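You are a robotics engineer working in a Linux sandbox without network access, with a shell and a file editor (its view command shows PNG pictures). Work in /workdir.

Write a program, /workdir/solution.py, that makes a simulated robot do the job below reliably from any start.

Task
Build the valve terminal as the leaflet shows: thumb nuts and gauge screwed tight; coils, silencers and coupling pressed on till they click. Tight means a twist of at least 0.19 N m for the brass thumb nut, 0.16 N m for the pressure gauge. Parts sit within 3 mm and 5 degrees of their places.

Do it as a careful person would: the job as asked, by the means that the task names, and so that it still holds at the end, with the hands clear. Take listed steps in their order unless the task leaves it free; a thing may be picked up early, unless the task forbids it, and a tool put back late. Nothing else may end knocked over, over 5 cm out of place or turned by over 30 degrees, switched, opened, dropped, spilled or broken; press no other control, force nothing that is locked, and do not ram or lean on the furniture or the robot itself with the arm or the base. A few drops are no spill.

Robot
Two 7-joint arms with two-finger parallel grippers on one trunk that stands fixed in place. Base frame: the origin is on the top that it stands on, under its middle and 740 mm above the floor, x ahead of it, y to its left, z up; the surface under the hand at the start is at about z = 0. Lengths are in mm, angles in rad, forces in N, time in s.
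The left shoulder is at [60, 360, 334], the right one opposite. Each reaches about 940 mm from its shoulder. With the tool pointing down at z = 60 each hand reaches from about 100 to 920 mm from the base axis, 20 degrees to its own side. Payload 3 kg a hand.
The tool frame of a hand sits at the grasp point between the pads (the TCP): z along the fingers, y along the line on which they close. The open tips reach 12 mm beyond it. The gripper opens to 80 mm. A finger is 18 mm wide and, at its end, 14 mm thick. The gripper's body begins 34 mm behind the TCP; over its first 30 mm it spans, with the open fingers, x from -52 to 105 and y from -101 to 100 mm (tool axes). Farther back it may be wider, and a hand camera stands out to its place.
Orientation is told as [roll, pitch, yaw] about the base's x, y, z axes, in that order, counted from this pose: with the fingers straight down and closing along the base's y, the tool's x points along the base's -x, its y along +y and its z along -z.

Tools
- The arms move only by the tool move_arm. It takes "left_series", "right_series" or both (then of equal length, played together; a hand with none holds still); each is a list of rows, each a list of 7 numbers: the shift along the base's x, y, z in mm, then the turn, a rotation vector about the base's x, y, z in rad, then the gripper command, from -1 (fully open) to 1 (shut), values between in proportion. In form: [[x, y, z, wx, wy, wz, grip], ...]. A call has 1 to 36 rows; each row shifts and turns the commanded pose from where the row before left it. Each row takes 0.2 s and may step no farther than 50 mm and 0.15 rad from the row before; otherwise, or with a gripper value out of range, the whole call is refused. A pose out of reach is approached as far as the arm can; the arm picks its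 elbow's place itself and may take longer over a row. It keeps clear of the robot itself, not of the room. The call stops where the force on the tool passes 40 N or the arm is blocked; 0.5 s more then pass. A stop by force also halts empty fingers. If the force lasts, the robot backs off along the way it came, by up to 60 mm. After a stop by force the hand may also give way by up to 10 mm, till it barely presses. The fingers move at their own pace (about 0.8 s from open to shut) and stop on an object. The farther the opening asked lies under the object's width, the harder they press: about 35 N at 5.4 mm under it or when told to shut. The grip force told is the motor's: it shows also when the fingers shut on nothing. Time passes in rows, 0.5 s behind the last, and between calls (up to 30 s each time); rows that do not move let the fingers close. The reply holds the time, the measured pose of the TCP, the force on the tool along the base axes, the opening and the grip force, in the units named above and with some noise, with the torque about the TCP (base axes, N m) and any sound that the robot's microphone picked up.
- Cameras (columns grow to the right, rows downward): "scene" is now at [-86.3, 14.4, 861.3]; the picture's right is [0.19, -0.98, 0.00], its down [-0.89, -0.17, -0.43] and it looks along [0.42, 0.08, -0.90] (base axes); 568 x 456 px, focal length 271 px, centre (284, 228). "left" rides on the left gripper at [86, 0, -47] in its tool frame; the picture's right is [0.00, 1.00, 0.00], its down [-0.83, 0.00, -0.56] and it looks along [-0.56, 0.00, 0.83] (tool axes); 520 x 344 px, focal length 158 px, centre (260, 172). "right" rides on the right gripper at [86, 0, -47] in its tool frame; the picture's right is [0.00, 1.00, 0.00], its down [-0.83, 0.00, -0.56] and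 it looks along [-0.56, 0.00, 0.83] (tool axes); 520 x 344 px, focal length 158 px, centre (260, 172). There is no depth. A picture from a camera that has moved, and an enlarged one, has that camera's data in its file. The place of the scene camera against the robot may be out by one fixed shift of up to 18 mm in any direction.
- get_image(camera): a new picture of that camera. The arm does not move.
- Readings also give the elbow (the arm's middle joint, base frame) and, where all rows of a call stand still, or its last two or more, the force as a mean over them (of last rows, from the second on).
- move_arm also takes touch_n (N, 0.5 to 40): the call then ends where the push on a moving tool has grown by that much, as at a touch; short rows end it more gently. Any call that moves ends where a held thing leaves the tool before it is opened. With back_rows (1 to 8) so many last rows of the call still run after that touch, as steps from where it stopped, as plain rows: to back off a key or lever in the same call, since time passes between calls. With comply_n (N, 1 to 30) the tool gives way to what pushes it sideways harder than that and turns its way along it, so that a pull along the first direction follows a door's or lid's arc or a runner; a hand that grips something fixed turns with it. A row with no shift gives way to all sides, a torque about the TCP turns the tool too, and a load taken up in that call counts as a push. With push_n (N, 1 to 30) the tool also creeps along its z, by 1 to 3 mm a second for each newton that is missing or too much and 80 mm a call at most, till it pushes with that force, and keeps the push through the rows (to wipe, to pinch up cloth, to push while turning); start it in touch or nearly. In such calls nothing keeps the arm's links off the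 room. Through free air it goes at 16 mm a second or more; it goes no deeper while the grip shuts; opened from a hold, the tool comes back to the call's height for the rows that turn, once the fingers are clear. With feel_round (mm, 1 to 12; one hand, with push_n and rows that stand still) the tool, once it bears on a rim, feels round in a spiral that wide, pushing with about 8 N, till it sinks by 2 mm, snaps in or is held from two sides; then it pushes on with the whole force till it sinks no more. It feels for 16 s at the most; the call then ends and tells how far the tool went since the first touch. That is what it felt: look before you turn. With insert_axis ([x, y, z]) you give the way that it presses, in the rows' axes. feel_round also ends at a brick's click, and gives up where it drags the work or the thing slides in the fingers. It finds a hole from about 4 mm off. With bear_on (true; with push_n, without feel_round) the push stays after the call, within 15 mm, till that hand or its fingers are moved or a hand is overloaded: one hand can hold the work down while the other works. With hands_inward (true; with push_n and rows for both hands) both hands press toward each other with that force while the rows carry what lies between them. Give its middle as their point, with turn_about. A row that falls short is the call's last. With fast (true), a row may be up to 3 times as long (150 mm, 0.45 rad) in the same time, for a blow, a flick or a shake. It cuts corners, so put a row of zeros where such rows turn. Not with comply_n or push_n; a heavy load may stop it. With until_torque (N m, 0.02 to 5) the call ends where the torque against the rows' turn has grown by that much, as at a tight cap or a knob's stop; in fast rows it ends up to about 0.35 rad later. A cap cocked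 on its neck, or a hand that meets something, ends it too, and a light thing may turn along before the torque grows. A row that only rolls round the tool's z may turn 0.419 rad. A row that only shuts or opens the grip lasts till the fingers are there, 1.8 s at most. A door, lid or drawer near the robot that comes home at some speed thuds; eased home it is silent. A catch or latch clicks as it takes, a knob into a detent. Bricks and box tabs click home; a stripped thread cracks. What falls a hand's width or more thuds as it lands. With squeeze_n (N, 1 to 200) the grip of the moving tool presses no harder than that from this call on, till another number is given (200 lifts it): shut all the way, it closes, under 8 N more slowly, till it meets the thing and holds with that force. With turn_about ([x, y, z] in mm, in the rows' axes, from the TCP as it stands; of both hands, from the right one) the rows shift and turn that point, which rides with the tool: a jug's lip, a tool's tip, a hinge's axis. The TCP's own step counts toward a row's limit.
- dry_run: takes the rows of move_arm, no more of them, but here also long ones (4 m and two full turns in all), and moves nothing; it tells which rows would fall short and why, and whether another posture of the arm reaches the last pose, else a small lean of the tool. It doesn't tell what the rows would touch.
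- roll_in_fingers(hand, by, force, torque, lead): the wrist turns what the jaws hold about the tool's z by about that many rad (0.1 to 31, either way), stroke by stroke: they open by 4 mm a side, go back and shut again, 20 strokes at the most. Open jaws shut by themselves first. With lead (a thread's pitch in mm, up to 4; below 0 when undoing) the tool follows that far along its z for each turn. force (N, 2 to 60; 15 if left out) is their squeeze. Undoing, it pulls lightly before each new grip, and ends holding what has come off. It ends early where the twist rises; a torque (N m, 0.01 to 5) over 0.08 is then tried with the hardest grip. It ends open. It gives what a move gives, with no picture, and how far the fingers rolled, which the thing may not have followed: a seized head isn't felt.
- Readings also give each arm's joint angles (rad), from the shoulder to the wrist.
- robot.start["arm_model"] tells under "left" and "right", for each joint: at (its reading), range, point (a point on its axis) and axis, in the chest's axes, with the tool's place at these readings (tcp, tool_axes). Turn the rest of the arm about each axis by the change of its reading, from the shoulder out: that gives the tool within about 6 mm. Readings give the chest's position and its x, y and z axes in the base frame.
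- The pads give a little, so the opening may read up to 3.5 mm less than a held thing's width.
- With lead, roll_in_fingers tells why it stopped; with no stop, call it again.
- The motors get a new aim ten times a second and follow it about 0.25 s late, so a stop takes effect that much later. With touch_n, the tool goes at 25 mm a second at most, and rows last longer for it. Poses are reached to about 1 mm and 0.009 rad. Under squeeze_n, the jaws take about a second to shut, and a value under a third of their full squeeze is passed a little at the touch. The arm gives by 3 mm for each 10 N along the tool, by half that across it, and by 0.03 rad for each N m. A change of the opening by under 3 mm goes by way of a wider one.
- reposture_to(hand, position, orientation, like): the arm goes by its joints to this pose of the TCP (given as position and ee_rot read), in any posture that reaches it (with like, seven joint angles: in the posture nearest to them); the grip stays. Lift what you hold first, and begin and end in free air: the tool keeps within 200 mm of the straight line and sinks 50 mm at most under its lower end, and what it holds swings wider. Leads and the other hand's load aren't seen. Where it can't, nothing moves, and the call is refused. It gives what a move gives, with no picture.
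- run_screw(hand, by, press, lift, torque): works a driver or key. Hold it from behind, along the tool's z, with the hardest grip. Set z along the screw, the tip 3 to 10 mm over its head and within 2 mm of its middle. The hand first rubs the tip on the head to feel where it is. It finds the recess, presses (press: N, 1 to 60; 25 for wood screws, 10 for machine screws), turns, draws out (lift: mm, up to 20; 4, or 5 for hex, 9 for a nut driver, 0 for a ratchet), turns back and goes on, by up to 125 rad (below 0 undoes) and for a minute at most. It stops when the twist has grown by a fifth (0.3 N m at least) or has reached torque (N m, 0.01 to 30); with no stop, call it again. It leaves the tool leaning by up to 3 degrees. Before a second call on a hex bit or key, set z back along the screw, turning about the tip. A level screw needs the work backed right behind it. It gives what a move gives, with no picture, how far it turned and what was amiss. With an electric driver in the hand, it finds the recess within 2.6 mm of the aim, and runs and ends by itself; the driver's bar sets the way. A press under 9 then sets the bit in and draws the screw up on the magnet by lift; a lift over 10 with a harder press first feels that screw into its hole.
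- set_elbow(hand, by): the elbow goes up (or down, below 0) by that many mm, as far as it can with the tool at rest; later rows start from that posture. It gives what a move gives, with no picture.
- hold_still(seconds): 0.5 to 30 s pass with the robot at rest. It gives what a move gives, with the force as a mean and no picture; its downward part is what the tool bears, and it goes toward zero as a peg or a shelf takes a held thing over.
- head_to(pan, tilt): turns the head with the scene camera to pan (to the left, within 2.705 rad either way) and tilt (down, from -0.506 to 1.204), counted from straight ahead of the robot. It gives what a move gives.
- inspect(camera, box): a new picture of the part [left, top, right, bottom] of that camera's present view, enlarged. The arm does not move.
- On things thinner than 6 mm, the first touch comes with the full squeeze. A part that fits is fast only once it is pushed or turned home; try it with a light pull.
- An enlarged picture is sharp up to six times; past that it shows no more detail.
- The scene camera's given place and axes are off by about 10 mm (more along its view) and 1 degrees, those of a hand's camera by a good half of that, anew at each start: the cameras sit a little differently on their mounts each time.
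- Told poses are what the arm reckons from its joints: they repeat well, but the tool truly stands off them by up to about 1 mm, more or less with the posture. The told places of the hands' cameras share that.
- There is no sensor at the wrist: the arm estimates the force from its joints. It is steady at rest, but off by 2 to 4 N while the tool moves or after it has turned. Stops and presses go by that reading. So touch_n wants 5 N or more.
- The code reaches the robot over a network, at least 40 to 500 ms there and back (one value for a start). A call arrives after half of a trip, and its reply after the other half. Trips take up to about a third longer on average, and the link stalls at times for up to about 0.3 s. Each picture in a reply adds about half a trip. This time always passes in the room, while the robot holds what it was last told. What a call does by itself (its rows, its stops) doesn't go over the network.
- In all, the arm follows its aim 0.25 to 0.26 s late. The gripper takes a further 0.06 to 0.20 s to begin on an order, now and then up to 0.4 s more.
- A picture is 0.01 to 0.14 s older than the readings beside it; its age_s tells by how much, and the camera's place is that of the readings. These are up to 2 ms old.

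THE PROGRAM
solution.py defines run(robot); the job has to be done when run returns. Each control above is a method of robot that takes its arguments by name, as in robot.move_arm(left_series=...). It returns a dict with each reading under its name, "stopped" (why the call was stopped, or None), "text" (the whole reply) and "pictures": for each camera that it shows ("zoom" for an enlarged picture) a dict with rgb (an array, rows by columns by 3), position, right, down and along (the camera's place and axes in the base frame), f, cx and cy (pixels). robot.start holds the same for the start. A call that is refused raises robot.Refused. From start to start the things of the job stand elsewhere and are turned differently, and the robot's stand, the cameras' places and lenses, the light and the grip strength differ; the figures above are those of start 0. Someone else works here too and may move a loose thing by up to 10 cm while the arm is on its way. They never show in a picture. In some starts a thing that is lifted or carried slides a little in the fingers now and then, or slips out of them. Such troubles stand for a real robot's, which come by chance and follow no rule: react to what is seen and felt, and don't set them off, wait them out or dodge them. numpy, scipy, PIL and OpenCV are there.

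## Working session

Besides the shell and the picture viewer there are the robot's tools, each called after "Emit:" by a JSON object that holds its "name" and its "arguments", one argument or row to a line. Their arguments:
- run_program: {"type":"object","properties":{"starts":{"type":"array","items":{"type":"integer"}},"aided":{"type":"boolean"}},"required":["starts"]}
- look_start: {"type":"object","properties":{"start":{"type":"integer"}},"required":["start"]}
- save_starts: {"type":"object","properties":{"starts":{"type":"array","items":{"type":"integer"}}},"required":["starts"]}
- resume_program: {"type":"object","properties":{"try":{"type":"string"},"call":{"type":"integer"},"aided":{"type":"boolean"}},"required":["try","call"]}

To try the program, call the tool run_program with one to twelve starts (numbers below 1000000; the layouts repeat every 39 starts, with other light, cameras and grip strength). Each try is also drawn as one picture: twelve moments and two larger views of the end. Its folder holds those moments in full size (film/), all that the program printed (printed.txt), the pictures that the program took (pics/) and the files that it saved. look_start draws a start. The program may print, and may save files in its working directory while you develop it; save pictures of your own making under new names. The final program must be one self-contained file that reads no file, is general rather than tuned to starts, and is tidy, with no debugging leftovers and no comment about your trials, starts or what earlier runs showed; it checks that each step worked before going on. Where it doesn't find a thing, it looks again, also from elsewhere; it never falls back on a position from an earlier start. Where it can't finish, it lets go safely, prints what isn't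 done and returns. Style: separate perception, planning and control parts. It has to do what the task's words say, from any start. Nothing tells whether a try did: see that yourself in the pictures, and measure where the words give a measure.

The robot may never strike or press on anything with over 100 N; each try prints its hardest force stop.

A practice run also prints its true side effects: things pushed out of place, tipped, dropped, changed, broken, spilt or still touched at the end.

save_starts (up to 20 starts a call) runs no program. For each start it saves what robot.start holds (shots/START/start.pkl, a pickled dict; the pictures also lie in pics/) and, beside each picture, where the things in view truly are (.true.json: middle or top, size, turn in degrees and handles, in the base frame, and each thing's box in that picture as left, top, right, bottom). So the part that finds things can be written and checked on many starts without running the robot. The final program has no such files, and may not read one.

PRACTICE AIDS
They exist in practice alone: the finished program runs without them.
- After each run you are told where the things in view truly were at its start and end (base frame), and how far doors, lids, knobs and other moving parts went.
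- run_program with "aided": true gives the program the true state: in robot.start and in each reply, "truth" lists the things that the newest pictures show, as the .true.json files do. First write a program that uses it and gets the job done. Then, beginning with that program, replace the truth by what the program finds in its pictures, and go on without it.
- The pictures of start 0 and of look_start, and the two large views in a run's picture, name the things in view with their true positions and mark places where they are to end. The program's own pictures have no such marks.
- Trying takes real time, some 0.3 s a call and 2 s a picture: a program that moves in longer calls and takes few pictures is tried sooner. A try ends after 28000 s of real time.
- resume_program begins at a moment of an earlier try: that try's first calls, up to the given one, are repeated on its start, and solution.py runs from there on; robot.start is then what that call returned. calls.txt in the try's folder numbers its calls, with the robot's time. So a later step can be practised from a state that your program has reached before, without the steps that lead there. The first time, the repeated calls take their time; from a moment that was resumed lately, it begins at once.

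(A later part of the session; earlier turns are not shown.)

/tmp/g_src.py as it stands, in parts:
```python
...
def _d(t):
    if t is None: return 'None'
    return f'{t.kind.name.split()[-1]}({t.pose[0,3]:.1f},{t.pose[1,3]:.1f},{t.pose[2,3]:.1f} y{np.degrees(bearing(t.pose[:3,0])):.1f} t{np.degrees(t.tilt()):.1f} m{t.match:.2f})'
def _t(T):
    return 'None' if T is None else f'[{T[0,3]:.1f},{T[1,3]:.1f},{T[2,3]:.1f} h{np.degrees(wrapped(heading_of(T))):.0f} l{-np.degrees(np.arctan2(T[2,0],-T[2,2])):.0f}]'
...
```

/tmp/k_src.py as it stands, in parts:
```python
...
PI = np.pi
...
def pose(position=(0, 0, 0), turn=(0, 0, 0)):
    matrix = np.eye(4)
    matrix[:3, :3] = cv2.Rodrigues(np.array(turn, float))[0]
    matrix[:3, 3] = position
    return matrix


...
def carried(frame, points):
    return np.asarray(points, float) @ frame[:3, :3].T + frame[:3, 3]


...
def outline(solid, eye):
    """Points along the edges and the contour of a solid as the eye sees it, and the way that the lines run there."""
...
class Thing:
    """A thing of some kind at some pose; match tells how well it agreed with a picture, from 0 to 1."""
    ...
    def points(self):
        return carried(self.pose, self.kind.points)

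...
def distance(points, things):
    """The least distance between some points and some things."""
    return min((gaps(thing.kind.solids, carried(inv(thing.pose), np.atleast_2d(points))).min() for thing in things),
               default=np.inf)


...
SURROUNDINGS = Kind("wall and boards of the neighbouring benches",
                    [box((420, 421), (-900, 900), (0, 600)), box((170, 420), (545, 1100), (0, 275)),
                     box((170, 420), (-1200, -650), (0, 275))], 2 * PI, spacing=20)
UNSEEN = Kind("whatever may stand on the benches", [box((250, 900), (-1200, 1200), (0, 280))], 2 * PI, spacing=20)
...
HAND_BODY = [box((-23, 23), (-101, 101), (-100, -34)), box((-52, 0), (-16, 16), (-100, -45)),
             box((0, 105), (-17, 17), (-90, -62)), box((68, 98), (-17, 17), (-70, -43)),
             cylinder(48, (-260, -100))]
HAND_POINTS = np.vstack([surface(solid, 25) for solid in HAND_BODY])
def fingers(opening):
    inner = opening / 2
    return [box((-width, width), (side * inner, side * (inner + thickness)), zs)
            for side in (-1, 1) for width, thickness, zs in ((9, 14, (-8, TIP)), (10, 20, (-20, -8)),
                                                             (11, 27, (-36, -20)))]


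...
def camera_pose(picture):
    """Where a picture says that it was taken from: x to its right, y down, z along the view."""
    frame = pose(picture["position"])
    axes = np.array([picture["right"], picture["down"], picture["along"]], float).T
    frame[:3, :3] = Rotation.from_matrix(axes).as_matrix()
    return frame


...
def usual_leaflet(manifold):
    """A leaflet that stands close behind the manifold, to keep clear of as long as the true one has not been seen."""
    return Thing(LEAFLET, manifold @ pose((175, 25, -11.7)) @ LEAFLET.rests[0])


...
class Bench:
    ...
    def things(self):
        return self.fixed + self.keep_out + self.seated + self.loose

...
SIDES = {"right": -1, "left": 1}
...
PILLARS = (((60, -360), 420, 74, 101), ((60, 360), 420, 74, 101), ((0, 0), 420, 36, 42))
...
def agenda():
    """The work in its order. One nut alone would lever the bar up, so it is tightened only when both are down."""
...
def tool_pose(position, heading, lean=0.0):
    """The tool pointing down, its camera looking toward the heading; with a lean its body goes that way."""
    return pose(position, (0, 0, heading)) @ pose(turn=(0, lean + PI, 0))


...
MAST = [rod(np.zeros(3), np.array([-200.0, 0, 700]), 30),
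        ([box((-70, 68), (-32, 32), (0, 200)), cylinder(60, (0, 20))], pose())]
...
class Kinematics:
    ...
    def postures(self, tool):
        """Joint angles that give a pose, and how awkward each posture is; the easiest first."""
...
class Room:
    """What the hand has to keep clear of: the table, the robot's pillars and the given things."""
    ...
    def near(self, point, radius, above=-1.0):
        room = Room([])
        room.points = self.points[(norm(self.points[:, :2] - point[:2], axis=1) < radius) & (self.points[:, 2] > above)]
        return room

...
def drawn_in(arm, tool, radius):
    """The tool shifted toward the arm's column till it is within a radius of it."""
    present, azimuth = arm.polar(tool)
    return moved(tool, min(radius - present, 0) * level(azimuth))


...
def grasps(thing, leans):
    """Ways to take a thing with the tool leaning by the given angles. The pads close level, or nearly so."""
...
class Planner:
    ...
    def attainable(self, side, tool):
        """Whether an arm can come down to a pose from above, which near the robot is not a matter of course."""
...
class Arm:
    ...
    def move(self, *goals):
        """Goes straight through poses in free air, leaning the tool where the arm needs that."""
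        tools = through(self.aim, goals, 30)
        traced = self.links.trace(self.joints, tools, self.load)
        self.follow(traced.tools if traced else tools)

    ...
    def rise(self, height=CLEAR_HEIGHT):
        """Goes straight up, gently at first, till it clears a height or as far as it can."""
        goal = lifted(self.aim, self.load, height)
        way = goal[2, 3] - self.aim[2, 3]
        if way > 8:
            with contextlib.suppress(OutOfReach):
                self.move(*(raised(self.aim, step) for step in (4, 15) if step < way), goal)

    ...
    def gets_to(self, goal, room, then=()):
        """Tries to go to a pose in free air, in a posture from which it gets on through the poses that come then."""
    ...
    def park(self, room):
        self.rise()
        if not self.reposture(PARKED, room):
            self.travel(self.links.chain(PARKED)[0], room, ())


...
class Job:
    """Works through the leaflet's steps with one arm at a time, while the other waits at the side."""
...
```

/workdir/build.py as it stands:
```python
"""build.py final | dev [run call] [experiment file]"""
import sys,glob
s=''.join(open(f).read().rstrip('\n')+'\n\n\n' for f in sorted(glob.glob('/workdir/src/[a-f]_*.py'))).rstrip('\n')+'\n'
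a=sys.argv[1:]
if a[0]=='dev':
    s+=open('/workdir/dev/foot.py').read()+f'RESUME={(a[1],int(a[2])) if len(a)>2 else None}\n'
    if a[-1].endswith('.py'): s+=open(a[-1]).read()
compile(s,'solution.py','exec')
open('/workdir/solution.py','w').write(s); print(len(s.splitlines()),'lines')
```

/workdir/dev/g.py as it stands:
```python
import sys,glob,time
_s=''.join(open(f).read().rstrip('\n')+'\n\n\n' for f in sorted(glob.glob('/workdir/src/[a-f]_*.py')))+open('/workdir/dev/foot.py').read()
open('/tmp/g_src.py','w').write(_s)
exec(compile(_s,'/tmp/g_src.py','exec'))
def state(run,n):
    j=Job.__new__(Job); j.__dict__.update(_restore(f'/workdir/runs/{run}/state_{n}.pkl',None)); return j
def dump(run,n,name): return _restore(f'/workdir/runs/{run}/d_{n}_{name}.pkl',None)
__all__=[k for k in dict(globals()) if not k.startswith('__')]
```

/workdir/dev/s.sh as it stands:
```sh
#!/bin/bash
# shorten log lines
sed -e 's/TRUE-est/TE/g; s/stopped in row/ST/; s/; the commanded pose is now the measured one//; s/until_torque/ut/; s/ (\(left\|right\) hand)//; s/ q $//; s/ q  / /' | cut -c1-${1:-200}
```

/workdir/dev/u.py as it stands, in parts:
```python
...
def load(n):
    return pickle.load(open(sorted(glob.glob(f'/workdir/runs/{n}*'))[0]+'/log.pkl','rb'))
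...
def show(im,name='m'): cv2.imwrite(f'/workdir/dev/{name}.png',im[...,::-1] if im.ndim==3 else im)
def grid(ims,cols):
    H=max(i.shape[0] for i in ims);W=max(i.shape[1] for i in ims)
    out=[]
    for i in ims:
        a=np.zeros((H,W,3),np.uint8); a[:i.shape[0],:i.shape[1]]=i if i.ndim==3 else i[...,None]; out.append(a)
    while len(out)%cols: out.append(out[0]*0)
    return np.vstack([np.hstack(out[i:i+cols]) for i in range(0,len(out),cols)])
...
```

```bash
cd /workdir && cat dev/r.sh; grep -h ' dry ' runs/0{19,22,25}*/out.txt | grep -v 'dry ok' | sed 's/#[0-9]* //; s/[0-9.-]\+/N/g' | sort | uniq -c | sort -rn | head -12 | cut -c1-420; grep -h REFUSED runs/025*/out.txt | sed 's/.*REFUSED//; s/[0-9.-]\+/N/g' | sort | uniq -c | sort -rn | cut -c1-400
```

```text
#!/bin/bash
sed -e "s/'//g; s/reposture_to {hand: \([lr]\)[a-z]*, position: /RP \1 /; s/, orientation: [^]]*\], like://; s/F \[[^]]*\] T [-0-9.]* //; s/ it found no way there; nothing moved//; s/\(\.[0-9]\)[0-9]\([],]\)/\1\2/g" | /workdir/dev/s.sh ${1:-170}
     17   dry left hand would fall short: row N (row N: the arm would meet the robot's body; short by N mm and N rad; another posture of the arm reaches the last pose)
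     12   dry left hand would fall short: row N, N, N (row N: the arm would meet the robot's body; short by N mm and N rad; no clear posture reaches the last pose from here; it does with the tool turned by [N, N, N] rad about the base axes)
      7   dry right hand would fall short: row N, N (row N: the arm would meet the robot's body; short by N mm and N rad; another posture of the arm reaches the last pose)
      6   dry left hand would fall short: row N, N, N, N, N, N, N, N, N, N, N, N, N, N, N, N, N, N, N, N, N, N, N, N, N (row N: the arm would meet the robot's body; short by N mm and N rad; another posture of the arm reaches the last pose)
      5   dry left hand would fall short: row N (row N: joint N at its end (N is at the shoulder); short by N mm and N rad; another posture of the arm reaches the last pose)
      4   dry left hand would fall short: row N, N, N, N, N, N, N, N, N, N, N, N, N, N, N, N, N, N, N, N, N, N, N, N, N, N (row N: the arm would meet the robot's body; short by N mm and N rad; another posture of the arm reaches the last pose)
      2   dry right hand would fall short: row N, N, N, N (row N: the arm would meet the other arm; short by N mm and N rad; no clear posture reaches the last pose from here; it does with the tool turned by [N, N, N] rad about the base axes)
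      2   dry right hand would fall short: row N, N, N (row N: the arm would meet the robot's body; short by N mm and N rad; another posture of the arm reaches the last pose)
      2   dry left hand would fall short: row N, N, N, N, N, N, N, N, N, N, N, N, N, N, N, N, N, N, N, N, N, N, N, N (row N: the arm would meet the robot's body; short by N mm and N rad; another posture of the arm reaches the last pose)
      1   dry right hand would fall short: row N, N, N, N, N, N, N, N, N, N, N, N (row N: the arm would meet the robot's body; short by N mm and N rad; another posture of the arm reaches the last pose)
      1   dry right hand would fall short: row N, N, N, N, N (row N: the arm would meet the robot's body; short by N mm and N rad; another posture of the arm reaches the last pose)
      1   dry right hand would fall short: row N, N, N, N (row N: the arm would meet the robot's body; short by N mm and N rad; another posture of the arm reaches the last pose)
    402  it found no way there; nothing moved
```

```bash
cd /workdir && awk '/^== put_on 10/{f=1} f' runs/025_start82/out.txt | grep -v 'inspect' | head -60 | sh dev/r.sh 230
```

```text
== put_on 10 thumb nut call 360 t624
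plan: thumb nut of 1: right cost 15.0 nut(42.2,-242.6,0.0 y114.3 t0.0 m0.97) [38.5,-238.9,25.2 h135 l-60] w24.5 o42.5 c0.1 cpu1.1
  #361 t635 RP r [273.5, 17.4, 177.3] [-0.5, -0.4, 1.6, 2.4, 0.3, 0.9, -2.2]} [273.6, 17.4, 177.3] [0.2, 0.037, 3.059] o 32.9 q [-0.5, -0.4, 1.7, 2.4, 0.3, 0.9, -2.2]
  #362 t637 RP r [171.6, 42.0, 373.8] [0.1, -0.6, 1.0, 2.2, 0.3, 1.4, -1.4]} [171.6, 41.7, 373.7] [0.111, 0.196, 2.405] o 32.9 q [0.2, -0.6, 1.0, 2.2, 0.3, 1.4, -1.4]
  #363 t639 RP r [18.6, -89.9, 592.2] [0.8, -0.9, 0.3, 2.0, 0.4, 1.9, -0.7]} [18.3, -90.1, 592.5] [0.089, -0.045, 1.918] o 32.9 q [0.8, -0.9, 0.4, 2.1, 0.4, 2.0, -0.7]
  #364 t641 RP r [-112.2, -169.3, 585.7] [0.9, -0.8, 0.8, 1.8, -0.0, 2.3, -1.2]} [-112.0, -169.3, 585.4] [0.091, 0.733, 2.711] o 32.9 q [1.2, -0.7, 0.8, 1.8, -0.1, 2.4, -1.0]
  #365 t643 RP r [-172.2, -233.1, 540.1] [1.2, -0.8, 0.9, 1.9, -0.0, 2.3, -1.6]} [-172.0, -233.5, 540.4] [0.606, 0.7, -2.613] o 32.9 q [1.3, -0.9, 1.0, 1.9, -0.1, 2.4, -1.7]
  #366 t645 RP r [-130.0, -215.2, 404.0] [1.8, -0.5, 0.5, 2.3, 0.0, 2.0, -0.8]} [-130.0, -215.7, 403.8] [0.426, 0.7, -2.974] o 32.9 q [1.9, -0.6, 0.6, 2.4, 0.0, 2.0, -0.9]
  #367 t647 RP r [-73.7, -308.3, 219.0] [2.5, -0.2, 0.1, 2.7, 0.0, 1.7, -0.1]} [-73.9, -308.5, 218.9] [0.204, 1.082, 2.864] o 32.9 q [2.5, -0.3, 0.2, 2.8, 0.1, 1.7, -0.1]
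  #368 RP r [38.4, -238.9, 131.0] [2.6, -0.0, -0.5, 2.9, -0.2, 1.3, -0.0]} REFUSED
  #368 t648 RP r [-27.8, -261.8, 172.5] [2.5, -0.1, -0.1, 2.8, -0.0, 1.5, -0.0]} [-28.2, -262.1, 172.6] [0.145, 1.096, 2.637] o 32.9 q [2.5, -0.1, -0.1, 2.8, -0.1, 1.5, -0.1]
  #369 RP r [38.4, -238.9, 131.0] [2.6, -0.0, -0.5, 2.9, -0.2, 1.3, -0.0]} REFUSED
  #369 t650 RP r [3.3, -247.3, 150.5] [2.5, -0.0, -0.3, 2.8, -0.1, 1.4, -0.0]} [3.5, -247.7, 150.6] [0.085, 1.101, 2.504] o 32.9 q [2.4, -0.1, -0.1, 2.9, -0.1, 1.4, -0.1]
  #370 RP r [38.4, -238.9, 131.0] [2.6, -0.0, -0.5, 2.9, -0.2, 1.3, -0.0]} REFUSED
  #370 RP r [20.5, -242.3, 140.4] [2.5, -0.0, -0.4, 2.8, -0.2, 1.4, -0.0]} REFUSED
  #370 RP r [38.4, -238.9, 131.0] [2.6, -0.0, -0.5, 2.9, -0.2, 1.3, -0.0]} REFUSED
  #370 RP r [19.9, -242.7, 140.4] [2.4, -0.0, -0.3, 2.8, -0.1, 1.4, -0.0]} REFUSED
  #370 t652 RP r [11.3, -244.9, 145.4] [2.4, -0.0, -0.2, 2.8, -0.1, 1.4, -0.0]} [11.6, -244.7, 145.2] [0.073, 1.106, 2.478] o 32.9 q [2.4, -0.1, -0.2, 2.9, -0.2, 1.4, -0.1]
  #371 RP r [19.9, -242.7, 140.4] [2.4, -0.0, -0.3, 2.8, -0.1, 1.4, -0.0]} REFUSED
  #371 t653 RP r [15.6, -243.7, 142.9] [2.4, -0.0, -0.2, 2.8, -0.1, 1.4, -0.0]} [16.3, -243.2, 142.5] [0.0, 1.101, 2.452] o 32.9 q [2.4, -0.1, -0.2, 2.9, -0.2, 1.4, -0.1]
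  #372 RP r [19.9, -242.7, 140.4] [2.4, -0.0, -0.3, 2.8, -0.1, 1.4, -0.0]} REFUSED
  #372 RP r [30.8, -241.0, 137.5] [1.4, -0.0, 0.7, 2.8, -0.2, 1.4, -0.0]} REFUSED
  #372 RP r [24.1, -240.6, 140.5] [1.9, -0.0, 0.2, 2.8, -0.1, 1.4, -0.0]} REFUSED
  #372 t656 RP r [20.0, -241.3, 141.7] [2.1, -0.0, 0.0, 2.8, -0.1, 1.4, -0.0]} [20.1, -241.7, 141.8] [0.034, 1.103, 2.433] o 32.9 q [2.1, -0.1, 0.1, 2.9, -0.2, 1.4, -0.1]
  #373 RP r [24.1, -240.6, 140.5] [1.9, -0.0, 0.2, 2.8, -0.1, 1.4, -0.0]} REFUSED
  #373 RP r [22.1, -240.9, 141.1] [2.0, -0.0, 0.1, 2.8, -0.1, 1.4, -0.0]} REFUSED
  #373 RP r [33.0, -241.8, 136.4] [1.3, -0.0, 0.8, 2.8, -0.2, 1.3, -0.0]} REFUSED
  #373 RP r [27.5, -241.0, 139.3] [1.7, -0.0, 0.4, 2.8, -0.1, 1.4, -0.0]} REFUSED
  #373 RP r [24.1, -241.2, 140.6] [1.9, -0.0, 0.2, 2.8, -0.1, 1.4, -0.0]} REFUSED
  #373 RP r [22.2, -241.5, 141.2] [2.0, -0.0, 0.1, 2.8, -0.1, 1.4, -0.0]} REFUSED
  #373 t660 RP r [-25.9, -228.0, 179.1] [1.4, -0.4, 0.9, 2.8, 0.1, 1.4, -0.4]} [-26.0, -228.3, 178.9] [0.1, 0.848, 2.529] o 32.9 q [1.5, -0.5, 0.9, 2.9, 0.2, 1.4, -0.5]
  #374 RP r [38.5, -238.9, 127.2] [0.7, -0.9, 1.7, 2.9, 0.5, 1.4, -0.8]} REFUSED
  #374 t662 RP r [-9.6, -226.5, 163.3] [1.1, -0.7, 1.3, 2.9, 0.3, 1.4, -0.6]} [-9.8, -226.7, 163.7] [0.045, 0.894, 2.461] o 32.9 q [1.1, -0.7, 1.3, 2.9, 0.4, 1.5, -0.7]
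  #375 RP r [38.5, -238.9, 127.2] [0.7, -0.9, 1.7, 2.9, 0.5, 1.4, -0.8]} REFUSED
  #375 t663 RP r [10.3, -229.8, 146.7] [0.9, -0.8, 1.5, 2.9, 0.4, 1.4, -0.7]} [10.3, -230.0, 146.7] [0.0, 0.9, 2.4] o 32.9 q [1.0, -0.7, 1.5, 2.9, 0.4, 1.4, -0.7]
  #376 RP r [38.5, -238.9, 127.2] [0.7, -0.9, 1.7, 2.9, 0.5, 1.4, -0.8]} REFUSED
  #376 t664 RP r [23.4, -233.4, 137.2] [0.8, -0.8, 1.6, 2.9, 0.5, 1.4, -0.8]} [23.6, -233.3, 137.5] [0.005, 1.002, 2.3] o 32.9 q [0.9, -0.8, 1.6, 2.9, 0.5, 1.4, -0.7]
  #377 RP r [38.5, -238.9, 127.2] [0.7, -0.9, 1.7, 2.9, 0.5, 1.4, -0.8]} REFUSED
  #377 RP r [38.5, -238.9, 127.2] [0.7, -0.9, 1.7, 2.9, 0.5, 1.4, -0.8]} REFUSED
  #377 t666 RP r [30.5, -235.9, 132.7] [0.8, -0.8, 1.6, 2.9, 0.5, 1.4, -0.8]} [30.5, -235.7, 132.4] [0.005, 1.026, 2.376] o 32.9 q [0.8, -0.8, 1.6, 2.9, 0.5, 1.4, -0.7]
  #378 RP r [38.5, -238.9, 127.2] [0.7, -0.9, 1.7, 2.9, 0.5, 1.4, -0.8]} REFUSED
  #378 RP r [34.3, -237.3, 130.0] [0.8, -0.8, 1.6, 2.9, 0.5, 1.4, -0.8]} REFUSED
  #378 RP r [32.4, -236.6, 131.4] [0.8, -0.8, 1.6, 2.9, 0.5, 1.4, -0.8]} REFUSED
trying again: the right arm finds no way to [  38. -239.  127.]
  #378 t673  {right: 1} [30.3, -235.9, 132.4] [0.003, 1.026, 2.376] o 42.8
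plan: thumb nut of 1: right cost 18.0 nut(42.2,-242.6,0.0 y114.3 t0.0 m0.97) [44.8,-238.1,25.2 h60 l-60] w24.5 o42.5 c1.2 cpu1.0
trying again: the right arm finds no way to [  45. -238.  127.]
  #379 t692  {right: 1} [30.3, -235.9, 132.4] [0.003, 1.026, 2.376] o 42.8
plan: thumb nut of 1: left cost 28.3 nut(42.2,-242.6,0.0 y114.3 t0.0 m0.97) [44.8,-238.1,25.2 h60 l-60] w24.5 o42.5 c1.2 cpu1.1
  #380 t720 RP r [-183.9, -365.0, 121.1] [1.2, -0.1, 2.0, 2.6, 0.0, 1.2, -0.2]} [-184.4, -365.6, 121.2] [0.047, 0.831, -2.8] o 42.8 q [1.3, -0.2, 2.0, 2.6, 0.1, 1.2, -0.2]
  #381 t722 RP r [-232.8, -698.1, 324.5] [1.6, 0.4, 2.3, 2.3, -0.3, 1.0, 0.2]} [-232.3, -698.8, 325.3] [-0.005, 0.009, -2.304] o 42.8 q [1.7, 0.4, 2.4, 2.4, -0.3, 1.1, 0.3]
  #382 dry ok
  #383 t724  {right: 1} [-233.5, -697.8, 323.6] [0.002, 0.004, -2.305] o 42.8
  #384 t727 RP l [72.6, 798.6, 383.4] [-1.6, -0.3, -0.0, 2.3, 0.2, 1.2, -0.0]} [72.9, 798.3, 383.9] [-0.213, 0.026, 1.621] o 69.7 q [-1.6, -0.4, -0.0, 2.3, 0.2, 1.2, -0.1]
  #385 t730 RP l [357.9, 663.4, 447.5] [-0.7, -0.4, -0.2, 2.2, 0.3, 1.3, -0.1]} [358.1, 663.1, 447.5] [-0.4, 0.028, 0.876] o 69.7 q [-0.8, -0.4, -0.2, 2.2, 0.4, 1.4, -0.1]
  #386 t733 RP l [591.2, 98.8, 256.1] [-0.1, 0.2, 0.4, 2.1, 1.3, 0.8, -0.1]} [591.5, 99.9, 256.2] [-0.939, 0.415, 0.3] o 69.7 q [-0.1, 0.2, 0.3, 2.2, 1.3, 0.9, -0.1]
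  #387 RP l [33.5, -237.9, 120.9] [0.5, 0.8, 1.0, 2.1, 2.2, 0.3, -0.0]} REFUSED
  #387 t735 RP l [381.0, -159.9, 162.2] [0.2, 0.5, 0.7, 2.1, 1.7, 0.6, -0.1]} [381.1, -158.8, 162.4] [-0.9, 0.838, 0.293] o 69.7 q [0.2, 0.5, 0.7, 2.2, 1.8, 0.6, -0.1]
  #388 RP l [33.5, -237.9, 120.9] [0.5, 0.8, 1.0, 2.1, 2.2, 0.3, -0.0]} REFUSED
  #388 t737 RP l [216.3, -226.2, 131.8] [0.3, 0.6, 0.8, 2.1, 1.9, 0.5, -0.1]} [216.8, -225.8, 131.8] [-0.6, 1.056, 0.457] o 69.7 q [0.4, 0.6, 0.9, 2.2, 2.0, 0.5, -0.1]
```

```bash
cd /workdir/dev && export OMP_NUM_THREADS=1 OPENBLAS_NUM_THREADS=1 && cat > t50.py <<'E'
from g import *
import collections
def why(run,n):
    J=state(run,n); P=J.planner; P.reach={}; step=J.agenda[0][1]
    print('==',run,step.part.name,list(P.arms))
    for t in [t for t in J.bench.loose if t.kind is step.part]:
        print(_d(t),'near:',[_d(o) for o in J.bench.things() if o is not t and distance(t.points(),[o])<110])
        room=P.room(without=t).near(t.middle,320)
        for g in grasps(t,(0,)+P.LEANS):
            o=g.width+5; body=carried(g.tool,HAND_POINTS)
            d=[int(norm(body[body[:,2]<420,:2]-p[0],axis=1).min()) for p in PILLARS]
            gap=room.gap(HAND_BODY+fingers(o),g.tool)
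            if min(d[:2])<75 or d[2]<36: continue
            print('  ',_t(g.tool),g.width,f'gap {gap:.0f}',d,{s:(len(k.postures(g.tool)[0]),int(P.attainable(s,g.tool))) for s,k in P.arms.items()})
import sys
for a in sys.argv[1:]: why(*a.split('/'))
E
python t50.py 025_start56/212 025_start55/294 025_start58/308
```

```text
== 025_start56 blanking block ['right', 'left']
block(190.7,351.2,-0.0 y80.4 t0.1 m0.94) near: ['plate(276.6,274.5,0.0 y0.1 t0.0 m1.00)', 'plate(281.0,314.3,0.0 y0.1 t0.0 m1.00)', 'plate(286.4,208.7,0.0 y0.1 t0.0 m1.00)', 'cap(280.6,461.9,0.0 y58.1 t0.0 m0.80)']
   [192.4,350.9,16.4 h-10 l-34] 56 gap 15 [622, 75, 306] {'right': (37, 0), 'left': (0, 0)}
   [192.8,350.9,16.1 h-10 l-45] 56 gap 4 [622, 93, 310] {'right': (35, 1), 'left': (56, 1)}
   [195.3,350.4,17.8 h-10 l-50] 56 gap -1 [622, 105, 313] {'right': (27, 1), 'left': (89, 1)}
   [195.6,350.4,20.6 h-10 l-56] 56 gap -4 [622, 116, 315] {'right': (24, 1), 'left': (91, 1)}
   [195.8,350.3,25.2 h-10 l-60] 56 gap -4 [622, 124, 316] {'right': (20, 1), 'left': (91, 1)}
   [190.7,351.2,22.0 h170 l0] 56 gap 30 [622, 78, 296] {'right': (42, 0), 'left': (0, 0)}
   [190.7,351.2,30.0 h170 l0] 56 gap 30 [622, 78, 296] {'right': (42, 0), 'left': (0, 0)}
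   [191.6,351.1,16.8 h170 l17] 56 gap 19 [622, 94, 301] {'right': (41, 1), 'left': (75, 1)}
   [192.2,351.0,16.6 h170 l30] 56 gap -4 [622, 109, 305] {'right': (41, 1), 'left': (12, 0)}
== 025_start55 blanking block ['right', 'left']
block(-6.8,158.1,0.0 y-155.4 t0.0 m0.93) near: ['coil(42.2,216.8,0.0 y85.3 t0.0 m0.94)']
   [-6.8,158.1,22.0 h115 l0] 56 gap 20 [417, 139, 59] {'right': (64, 0), 'left': (48, 0)}
   [-6.8,158.1,30.0 h115 l0] 56 gap 22 [417, 139, 59] {'right': (65, 0), 'left': (46, 0)}
   [-7.2,158.9,16.9 h115 l-17] 56 gap 13 [439, 112, 78] {'right': (63, 0), 'left': (29, 0)}
   [-6.5,157.3,16.9 h115 l17] 56 gap 20 [395, 151, 44] {'right': (140, 0), 'left': (59, 0)}
   [-7.5,159.7,16.5 h115 l-34] 56 gap 5 [464, 90, 101] {'right': (59, 0), 'left': (36, 0)}
   [-7.7,160.0,16.1 h115 l-45] 56 gap -0 [481, 80, 117] {'right': (56, 0), 'left': (44, 0)}
   [-6.8,158.1,22.0 h-65 l0] 56 gap 20 [468, 137, 104] {'right': (38, 0), 'left': (47, 0)}
   [-6.8,158.1,30.0 h-65 l0] 56 gap 22 [468, 137, 104] {'right': (39, 0), 'left': (45, 0)}
   [-6.5,157.3,16.9 h-65 l-17] 56 gap 20 [402, 147, 44] {'right': (130, 0), 'left': (52, 0)}
   [-7.2,158.9,16.9 h-65 l17] 56 gap 13 [483, 112, 119] {'right': (37, 0), 'left': (38, 0)}
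   [-7.4,159.5,16.6 h-65 l30] 56 gap 8 [497, 95, 132] {'right': (36, 0), 'left': (33, 0)}
   [-6.8,158.1,22.0 h-155 l0] 24 gap 30 [419, 133, 58] {'right': (65, 0), 'left': (56, 0)}
   [-6.8,158.1,30.0 h-155 l0] 24 gap 30 [419, 133, 58] {'right': (65, 0), 'left': (54, 0)}
   [-7.6,157.8,16.9 h-155 l-17] 24 gap 30 [410, 144, 46] {'right': (77, 0), 'left': (49, 0)}
   [-6.0,158.5,16.9 h-155 l17] 24 gap 16 [423, 107, 66] {'right': (68, 0), 'left': (40, 0)}
   [-8.4,157.4,16.5 h-155 l-34] 24 gap 30 [405, 156, 45] {'right': (75, 0), 'left': (69, 0)}
   [-5.5,158.7,16.6 h-155 l30] 24 gap 8 [426, 91, 73] {'right': (65, 0), 'left': (17, 0)}
   [-8.7,157.2,16.1 h-155 l-45] 24 gap 30 [403, 163, 45] {'right': (65, 0), 'left': (72, 0)}
   [-11.0,156.2,17.8 h-155 l-50] 24 gap 30 [402, 169, 45] {'right': (56, 0), 'left': (73, 0)}
   [-11.4,156.1,20.6 h-155 l-56] 24 gap 30 [401, 173, 45] {'right': (52, 0), 'left': (73, 0)}
   [-11.6,156.0,25.2 h-155 l-60] 24 gap 30 [401, 176, 45] {'right': (49, 0), 'left': (73, 0)}
   [-6.8,158.1,22.0 h25 l0] 24 gap 30 [419, 133, 58] {'right': (61, 0), 'left': (57, 0)}
   [-6.8,158.1,30.0 h25 l0] 24 gap 30 [419, 133, 58] {'right': (62, 0), 'left': (54, 0)}
   [-6.0,158.5,16.9 h25 l-17] 24 gap 21 [423, 107, 66] {'right': (69, 0), 'left': (53, 0)}
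   [-7.6,157.8,16.9 h25 l17] 24 gap 30 [410, 144, 46] {'right': (61, 0), 'left': (56, 0)}
   [-5.3,158.8,16.5 h25 l-34] 24 gap 6 [427, 87, 76] {'right': (64, 0), 'left': (41, 0)}
   [-8.2,157.5,16.6 h25 l30] 24 gap 30 [406, 153, 45] {'right': (50, 0), 'left': (34, 0)}
   [-4.9,159.0,16.1 h25 l-45] 24 gap 5 [430, 78, 82] {'right': (57, 0), 'left': (25, 0)}
== 025_start58 solenoid valve ['right', 'left']
valve(46.4,-152.5,-0.0 y-116.6 t0.0 m0.78) near: []
   [46.4,-152.5,22.0 h153 l0] 56 gap 30 [113, 412, 87] {'right': (52, 0), 'left': (69, 0)}
   [46.4,-152.5,30.0 h153 l0] 56 gap 30 [113, 412, 87] {'right': (48, 0), 'left': (70, 0)}
   [47.7,-153.1,16.6 h153 l30] 56 gap 30 [85, 422, 109] {'right': (30, 1), 'left': (64, 0)}
   [46.4,-152.5,22.0 h-27 l0] 56 gap 30 [113, 412, 87] {'right': (52, 0), 'left': (64, 0)}
   [46.4,-152.5,30.0 h-27 l0] 56 gap 30 [113, 412, 87] {'right': (50, 0), 'left': (66, 0)}
   [47.9,-153.2,16.5 h-27 l-34] 56 gap 30 [83, 424, 112] {'right': (53, 1), 'left': (62, 0)}
   [45.0,-151.8,16.6 h-27 l30] 56 gap 30 [129, 391, 41] {'right': (25, 0), 'left': (66, 0)}
   [48.3,-153.4,16.1 h-27 l-45] 56 gap 30 [80, 428, 120] {'right': (32, 1), 'left': (56, 0)}
   [50.5,-154.5,17.8 h-27 l-50] 56 gap 30 [78, 431, 126] {'right': (39, 1), 'left': (53, 0)}
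   [50.8,-154.7,20.6 h-27 l-56] 56 gap 30 [78, 434, 130] {'right': (20, 1), 'left': (51, 0)}
   [51.0,-154.8,25.2 h-27 l-60] 56 gap 30 [78, 435, 133] {'right': (0, 0), 'left': (50, 0)}
   [46.4,-152.5,22.0 h-117 l0] 24 gap 30 [155, 411, 93] {'right': (52, 0), 'left': (67, 0)}
   [46.4,-152.5,30.0 h-117 l0] 24 gap 30 [155, 411, 93] {'right': (51, 0), 'left': (68, 0)}
   [46.8,-151.7,16.9 h-117 l17] 24 gap 30 [168, 391, 63] {'right': (53, 0), 'left': (141, 0)}
   [47.0,-151.1,16.6 h-117 l30] 24 gap 30 [177, 355, 45] {'right': (34, 0), 'left': (208, 0)}
   [46.4,-152.5,22.0 h63 l0] 24 gap 30 [115, 456, 93] {'right': (38, 0), 'left': (43, 0)}
   [46.4,-152.5,30.0 h63 l0] 24 gap 30 [115, 456, 93] {'right': (37, 0), 'left': (42, 0)}
   [46.8,-151.7,16.9 h63 l-17] 24 gap 30 [132, 397, 63] {'right': (43, 0), 'left': (128, 0)}
   [47.1,-151.0,16.5 h63 l-34] 24 gap 30 [152, 341, 39] {'right': (65, 0), 'left': (123, 0)}
```

```bash
cd /workdir/dev && export OMP_NUM_THREADS=1 OPENBLAS_NUM_THREADS=1 && cat ed.py pics.py; ls x*.py; cat $(ls -t x*.py | head -1) | head -40; grep -n "class View" -A42 ../src/c_perception.py
```

```text
def sub(f,a,b,n=1):
    f='/workdir/'+f if '/' in f else '/workdir/src/'+f
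    s=open(f).read(); assert s.count(a)>=1,(f,a); open(f,'w').write(s.replace(a,b) if n==0 else s.replace(a,b,n))
def cut(f,a,b,new):
    "replace from a up to (not including) b"
    f='/workdir/'+f if '/' in f else '/workdir/src/'+f
    s=open(f).read(); i=s.index(a); j=s.index(b,i+1) if b else len(s); open(f,'w').write(s[:i]+new+s[j:])
A,B,C,D,E,F='a_geometry.py','b_things.py','c_perception.py','d_planning.py','e_control.py','f_job.py'
import sys,glob
from u import *
def picfiles(run):
    run=sorted(glob.glob(f'/workdir/runs/{run}'))[0]
    ns=[int(l.split()[0]) for l in open(run+'/calls.txt') if l.split()[-1] in('inspect','get_image')]
    fs=sorted([f for f in glob.glob(run+'/pics/*.png') if '/000_' not in f],key=lambda f:int(f.split('/')[-1].split('_')[0]))
    return dict(zip(ns[len(ns)-len(fs):],fs))
if __name__=='__main__':
    F=picfiles(sys.argv[1]); ims=[]
    for n in sys.argv[2:]:
        im=cv2.imread(F[int(n)])[...,::-1].copy(); cv2.putText(im,n,(3,16),0,.6,(255,0,0),2); ims.append(im)
    show(grid(ims,min(3,len(ims))))
x1.py
x2.py
x3.py
x4.py
x5.py
xlib.py
def experiment(robot):
    m=lambda rows,**k: robot.move_arm(right_series=[list(r)+[1] for r in rows],**k)
    z=(0,)*6
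    m([z]*3)
    m([(0,0,5,0,0,0)])
    m([z],touch_n=8)
    m([(0,0,-2,0,0,0)],touch_n=8)
    m([(0,0,-3,0,0,0)],touch_n=8)
    robot.hold_still(seconds=1)
    m([(0,0,30,0,0,0)]*2)
    m([(0,0,-4,0,0,0)]*2,touch_n=8)
    m([z]*5,push_n=8)
    m([z]*3)
    m([z]*5,push_n=8,comply_n=3)
    m([z]*3)
23:class View:
24-    """A picture with its camera. Screens, (solids, pose) each, are the parts of the robot that stand in the way."""
25-
26-    def __init__(self, picture, correction, screens):
27-        self.told = camera_pose(picture)
28-        self.pose = self.told @ correction
29-        self.focal, self.centre = picture["f"], np.array([picture["cx"], picture["cy"]]) - 0.5
30-        rgb = cv2.GaussianBlur(np.asarray(picture["rgb"], np.float32), (0, 0), 0.6)
31-        coarse = rgb[2::4, 2::4]
32-        pixels = np.indices(coarse.shape[:2])[::-1].reshape(2, -1).T * 4 + 2
33-        targets = carried(self.pose, np.c_[pixels - self.centre, np.full(len(pixels), self.focal)])
34-        free = np.ones(len(pixels), bool)
35-        for solids, frame in screens:
36-            free &= cast(solids, carried(inv(frame), self.pose[:3, 3]), carried(inv(frame), targets))[1] < 0
37-        free = cv2.erode(free.reshape(coarse.shape[:2]).astype(np.uint8), np.ones((3, 3), np.uint8))
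38-        grey = (free > 0) & (coarse.min(2) > 0.72 * coarse.max(2)) & (coarse.min(2) > 45)
39-        table = np.median(coarse[grey], axis=0) if grey.sum() > 50 else np.full(3, 150, np.float32)
40-        self.layers = np.dstack([rgb / table, cv2.resize(free, rgb.shape[1::-1], interpolation=cv2.INTER_NEAREST)])
41-
42-    def sample(self, points):
43-        """The colours at a grid of points in the room, and whether the picture shows each."""
44-        local = carried(inv(self.pose), points)
45-        pixels = self.centre + self.focal * local[..., :2] / np.maximum(local[..., 2:], 1e-3)
46-        values = cv2.remap(self.layers, np.clip(pixels, -9, 9999).astype(np.float32), None, cv2.INTER_LINEAR)
47-        return values[..., :3], values[..., 3] > 0.99
48-
49-
50-# Edges of a model that were looked for in a picture: the points (in the model's frame), the normals of the planes
51-# through the eye in which the picture has them, their weights (0 where none was found), and a pixel's size there.
52-Edges = namedtuple("Edges", "points normals weights grain")
53-
54-
55-def expected_edges(kind, eye, grain):
56-    """The points of a model at which the eye should see a change of colour, the way along and the way across the
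57-    edge at each, and the colours on both sides."""
58-    lines = [outline(solid, eye) for solid in kind.solids]
59-    points, ways = (np.vstack(column) for column in zip(*lines))
60-    on_box = np.concatenate([np.full(len(line[0]), not solid.round) for solid, line in zip(kind.solids, lines)])
61-    across = unit(np.cross(points - eye, ways))
62-    offsets = np.array([-2 * grain, -0.08, 0, 0.08, 2 * grain])
63-    reach, met = cast(kind.solids, eye, (points + offsets[:, None, None] * across).reshape(-1, 3))
64-    reach, met = reach.reshape(5, -1), met.reshape(5, -1)
65-    colours = kind.colours[met]
```

```bash
cd /workdir/dev && cat > x6.py <<'E'
def experiment(robot):
    J=Job(robot); room=Room([Thing(UNSEEN,pose())]); out=[]
    for arm in J.arms.values():
        arm.rise(308); arm.move(drawn_in(arm.links, arm.aim, 420)); arm.park(room)
    room=Room([Thing(SURROUNDINGS,pose((355,100,0))),usual_leaflet(pose((355,100,0)))])
    def snap(c): out.append((robot.get_image(camera=c)['pictures'][c],{s:a.joints for s,a in J.arms.items()}))
    for s,sg in SIDES.items():
        arm=J.arms[s]
        for p,h,l in (((40,150*sg,150),-sg*PI/2,-0.9),((-120,150*sg,330),-sg*PI/2,-0.9),((250,0,200),PI,-0.9),((250,-150*sg,200),PI+sg*.8,-0.9),((280,-360*sg,150),PI,-0.7),((330,300*sg,200),0,0)):
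            for hh,ll in ((h,l),(h,l*.5),(h,0)):
                try:
                    if arm.gets_to(tool_pose(p,hh,ll),room): snap(s); break
                except Mishap as e: print(e)
        robot.head_to(pan=.6*sg,tilt=1.0); snap('scene')
        arm.park(room)
    _pickle.dump(out,open('shots.pkl','wb'))
E
cd .. && python build.py dev dev/x6.py
```

```text
2270 lines
```

Emit:
{"name": "run_program", "arguments": {
  "starts": [18],
  "aided": true
}}

```text
start 18: the program ran to its end; ended at 140 s after 70 calls; force stops 0; side effects: none; picture: runs/026_start18/film.png
truly, at the start (base frame, mm): seal plate middle [280.0, 294.0, 12.0], turned -85.0 degrees; solenoid valve middle [403.0, 370.0, 26.0], turned 54.0 degrees; seal plate middle [279.0, 351.0, 12.0], turned -88.0 degrees; solenoid valve middle [432.0, 14.0, 26.0], turned 38.0 degrees; seal plate middle [287.0, 404.0, 12.0], turned -90.0 degrees; blanking block middle [504.0, 515.0, 14.0], turned -90.0 degrees; seal plate middle [277.0, 461.0, 12.0], turned -78.0 degrees; solenoid valve middle [482.0, 429.0, 26.0], turned 137.0 degrees; clamp bar middle [373.0, -313.0, 4.0], turned -2.0 degrees; brass thumb nut middle [487.0, 128.0, 8.0], turned -54.0 degrees; brass thumb nut middle [401.0, -89.0, 8.0], turned -89.0 degrees; valve coil middle [240.0, 89.0, 14.0], turned 50.0 degrees; valve coil middle [214.0, 212.0, 14.0], turned -32.0 degrees; valve coil middle [384.0, 482.0, 14.0], turned -113.0 degrees; pressure gauge middle [169.0, 133.0, 17.0], turned -141.0 degrees; silencer middle [350.0, -106.0, 23.0], turned -17.0 degrees
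truly, at the end (base frame, mm): seal plate middle [280.0, 294.0, 12.0], turned -85.0 degrees; solenoid valve middle [403.0, 370.0, 26.0], turned 54.0 degrees; seal plate middle [279.0, 351.0, 12.0], turned -88.0 degrees; solenoid valve middle [432.0, 14.0, 26.0], turned 38.0 degrees; seal plate middle [287.0, 404.0, 12.0], turned -90.0 degrees; blanking block middle [504.0, 515.0, 14.0], turned -90.0 degrees; seal plate middle [277.0, 461.0, 12.0], turned -78.0 degrees; solenoid valve middle [482.0, 429.0, 26.0], turned 137.0 degrees; clamp bar middle [373.0, -313.0, 4.0], turned -2.0 degrees; brass thumb nut middle [401.0, -89.0, 8.0], turned -89.0 degrees; valve coil middle [240.0, 89.0, 14.0], turned 50.0 degrees; valve coil middle [214.0, 212.0, 14.0], turned -32.0 degrees; valve coil middle [384.0, 482.0, 14.0], turned -113.0 degrees; pressure gauge middle [169.0, 133.0, 17.0], turned -141.0 degrees; silencer middle [350.0, -106.0, 23.0], turned -17.0 degrees; silencer middle [298.0, -72.0, 23.0], turned 42.0 degrees
```

```bash
cd /workdir/dev && export OMP_NUM_THREADS=1 OPENBLAS_NUM_THREADS=1 && cat u.py | head -30 && cat > t51.py <<'E'
from g import *
import pickle,sys
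from u import show,grid
S=pickle.load(open('/workdir/runs/026_start18/shots.pkl','rb')); print(len(S))
def proj(p,P):
    l=carried(inv(camera_pose(p)),P); l=l[l[:,2]>10]; return (p['cx'],p['cy'])+p['f']*l[:,:2]/l[:,2:]
ims=[]
for k in map(int,sys.argv[1:]):
    p,q=S[k]; im=cv2.resize(np.array(p['rgb'],np.uint8),None,fx=1.3,fy=1.3)
    eye=np.array(p['position'])
    for solids,fr in MAST:
        for s in solids:
            for u in proj(p,carried(fr,outline(s,carried(inv(fr),eye))[0])): cv2.circle(im,tuple((u*1.3).astype(int).tolist()),1,(255,0,0),-1)
    ims.append(cv2.resize(im,(676,447)))
show(grid(ims,3))
E
python t51.py 0 1 2 3 4 7
```

```text
import pickle,cv2,numpy as np,glob
from scipy.spatial.transform import Rotation as Rot
from scipy.optimize import least_squares
np.set_printoptions(precision=3,suppress=True,linewidth=170)
def load(n):
    return pickle.load(open(sorted(glob.glob(f'/workdir/runs/{n}*'))[0]+'/log.pkl','rb'))
def axes(p): return np.array([p['right'],p['down'],p['along']]).T
def proj(p,P):
    v=(np.asarray(P,float)-p['position'])@axes(p)
    return np.stack([p['cx']+p['f']*v[...,0]/v[...,2]-0.5,p['cy']+p['f']*v[...,1]/v[...,2]-0.5],-1)
def ray(p,uv):
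    uv=np.asarray(uv,float)
    return np.stack([(uv[...,0]+0.5-p['cx'])/p['f'],(uv[...,1]+0.5-p['cy'])/p['f'],np.ones(uv.shape[:-1])],-1)@axes(p).T
def onz(p,uv,z):
    d=ray(p,uv); return p['position']+d*((z-p['position'][2])/d[...,2:3])
def ortho(p,c,half,z,res):
    xs=c[0]+half[0]-np.arange(0,2*half[0],res); ys=c[1]+half[1]-np.arange(0,2*half[1],res)
    X,Y=np.meshgrid(xs,ys,indexing='ij'); uv=proj(p,np.stack([X,Y,X*0+z],-1)).astype(np.float32)
    return cv2.remap(p['rgb'],uv[...,0],uv[...,1],cv2.INTER_CUBIC)
def show(im,name='m'): cv2.imwrite(f'/workdir/dev/{name}.png',im[...,::-1] if im.ndim==3 else im)
def grid(ims,cols):
    H=max(i.shape[0] for i in ims);W=max(i.shape[1] for i in ims)
    out=[]
    for i in ims:
        a=np.zeros((H,W,3),np.uint8); a[:i.shape[0],:i.shape[1]]=i if i.ndim==3 else i[...,None]; out.append(a)
    while len(out)%cols: out.append(out[0]*0)
    return np.vstack([np.hstack(out[i:i+cols]) for i in range(0,len(out),cols)])
def cam(p,e,dz=0):
    A=axes(p); q=dict(p); A2=A@Rot.from_rotvec(e[3:6]).as_matrix()
    q['position']=p['position']+A@e[:3]+[0,0,dz]; q['right'],q['down'],q['along']=A2.T; return q
12
```

View /workdir/dev/m.png

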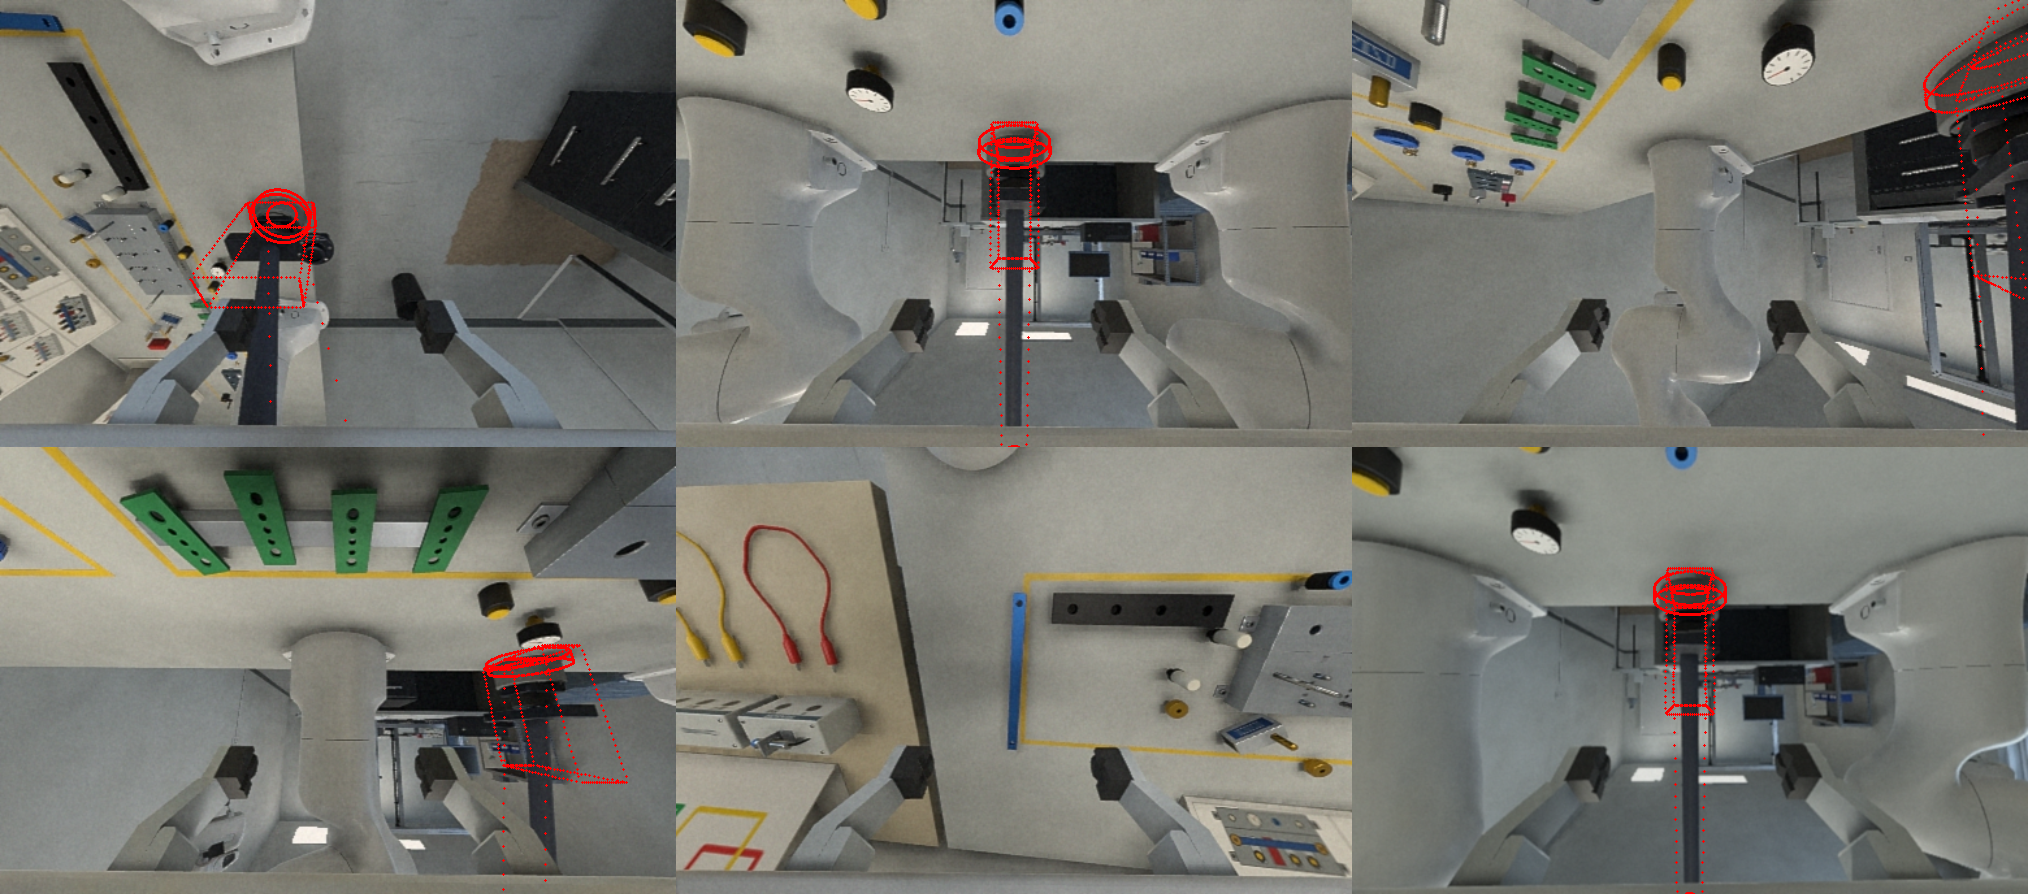

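```bash
cd /workdir/dev && export OMP_NUM_THREADS=1 OPENBLAS_NUM_THREADS=1 && cat > t52.py <<'E'
from g import *
import pickle,sys
from u import show,grid,proj
S=pickle.load(open('/workdir/runs/026_start18/shots.pkl','rb'))
for k,(p,q) in enumerate(S): print(k,np.round(p['position']),np.round(p['along'],2))
ims=[]
def plane(k,ax,c,us,zs=(420,-10)):
    p=dict(S[k][0]); p['position']=np.array(p['position'])
    U,Z=np.meshgrid(np.arange(*us,.5),np.arange(*zs,-.5))
    P=np.stack([U,U*0+c,Z] if ax==1 else [U*0+c,U,Z],-1); uv=proj(p,P).astype(np.float32)
    im=cv2.remap(np.array(p['rgb'],np.uint8),uv[...,0],uv[...,1],cv2.INTER_CUBIC); im=(255*(im/255.)**.6).astype(np.uint8)
    im[(Z%50==0)&(U%3==0)]=(255,0,0); im[(U%50==0)&(Z%3==0)]=(255,0,0); im[(U==0)]=(0,255,0); ims.append(im)
plane(0,1,0,(-150,150)); plane(6,1,0,(-150,150)); plane(1,0,0,(-150,150))
show(grid(ims,3))
E
python t52.py
```

```text
0 [-118. -236.  377.] [-0.01  0.56 -0.83]
1 [341.   0. 162.] [-1.    0.   -0.08]
2 [314.  86. 162.] [-0.7   0.71 -0.08]
3 [377. 360. 131.] [-0.96  0.   -0.27]
4 [ 258. -295.  271.] [ 0.36 -0.07 -0.93]
5 [-88. -49. 872.] [ 0.45 -0.3  -0.84]
6 [-120.  236.  379.] [ 0.   -0.56 -0.83]
7 [341.   0. 164.] [-1.   -0.   -0.08]
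8 [313. -84. 164.] [-0.7  -0.71 -0.08]
9 [ 376. -360.  133.] [-0.96  0.   -0.27]
10 [258. 296. 272.] [ 0.36  0.05 -0.93]
11 [-88.  50. 872.] [ 0.45  0.31 -0.84]
```

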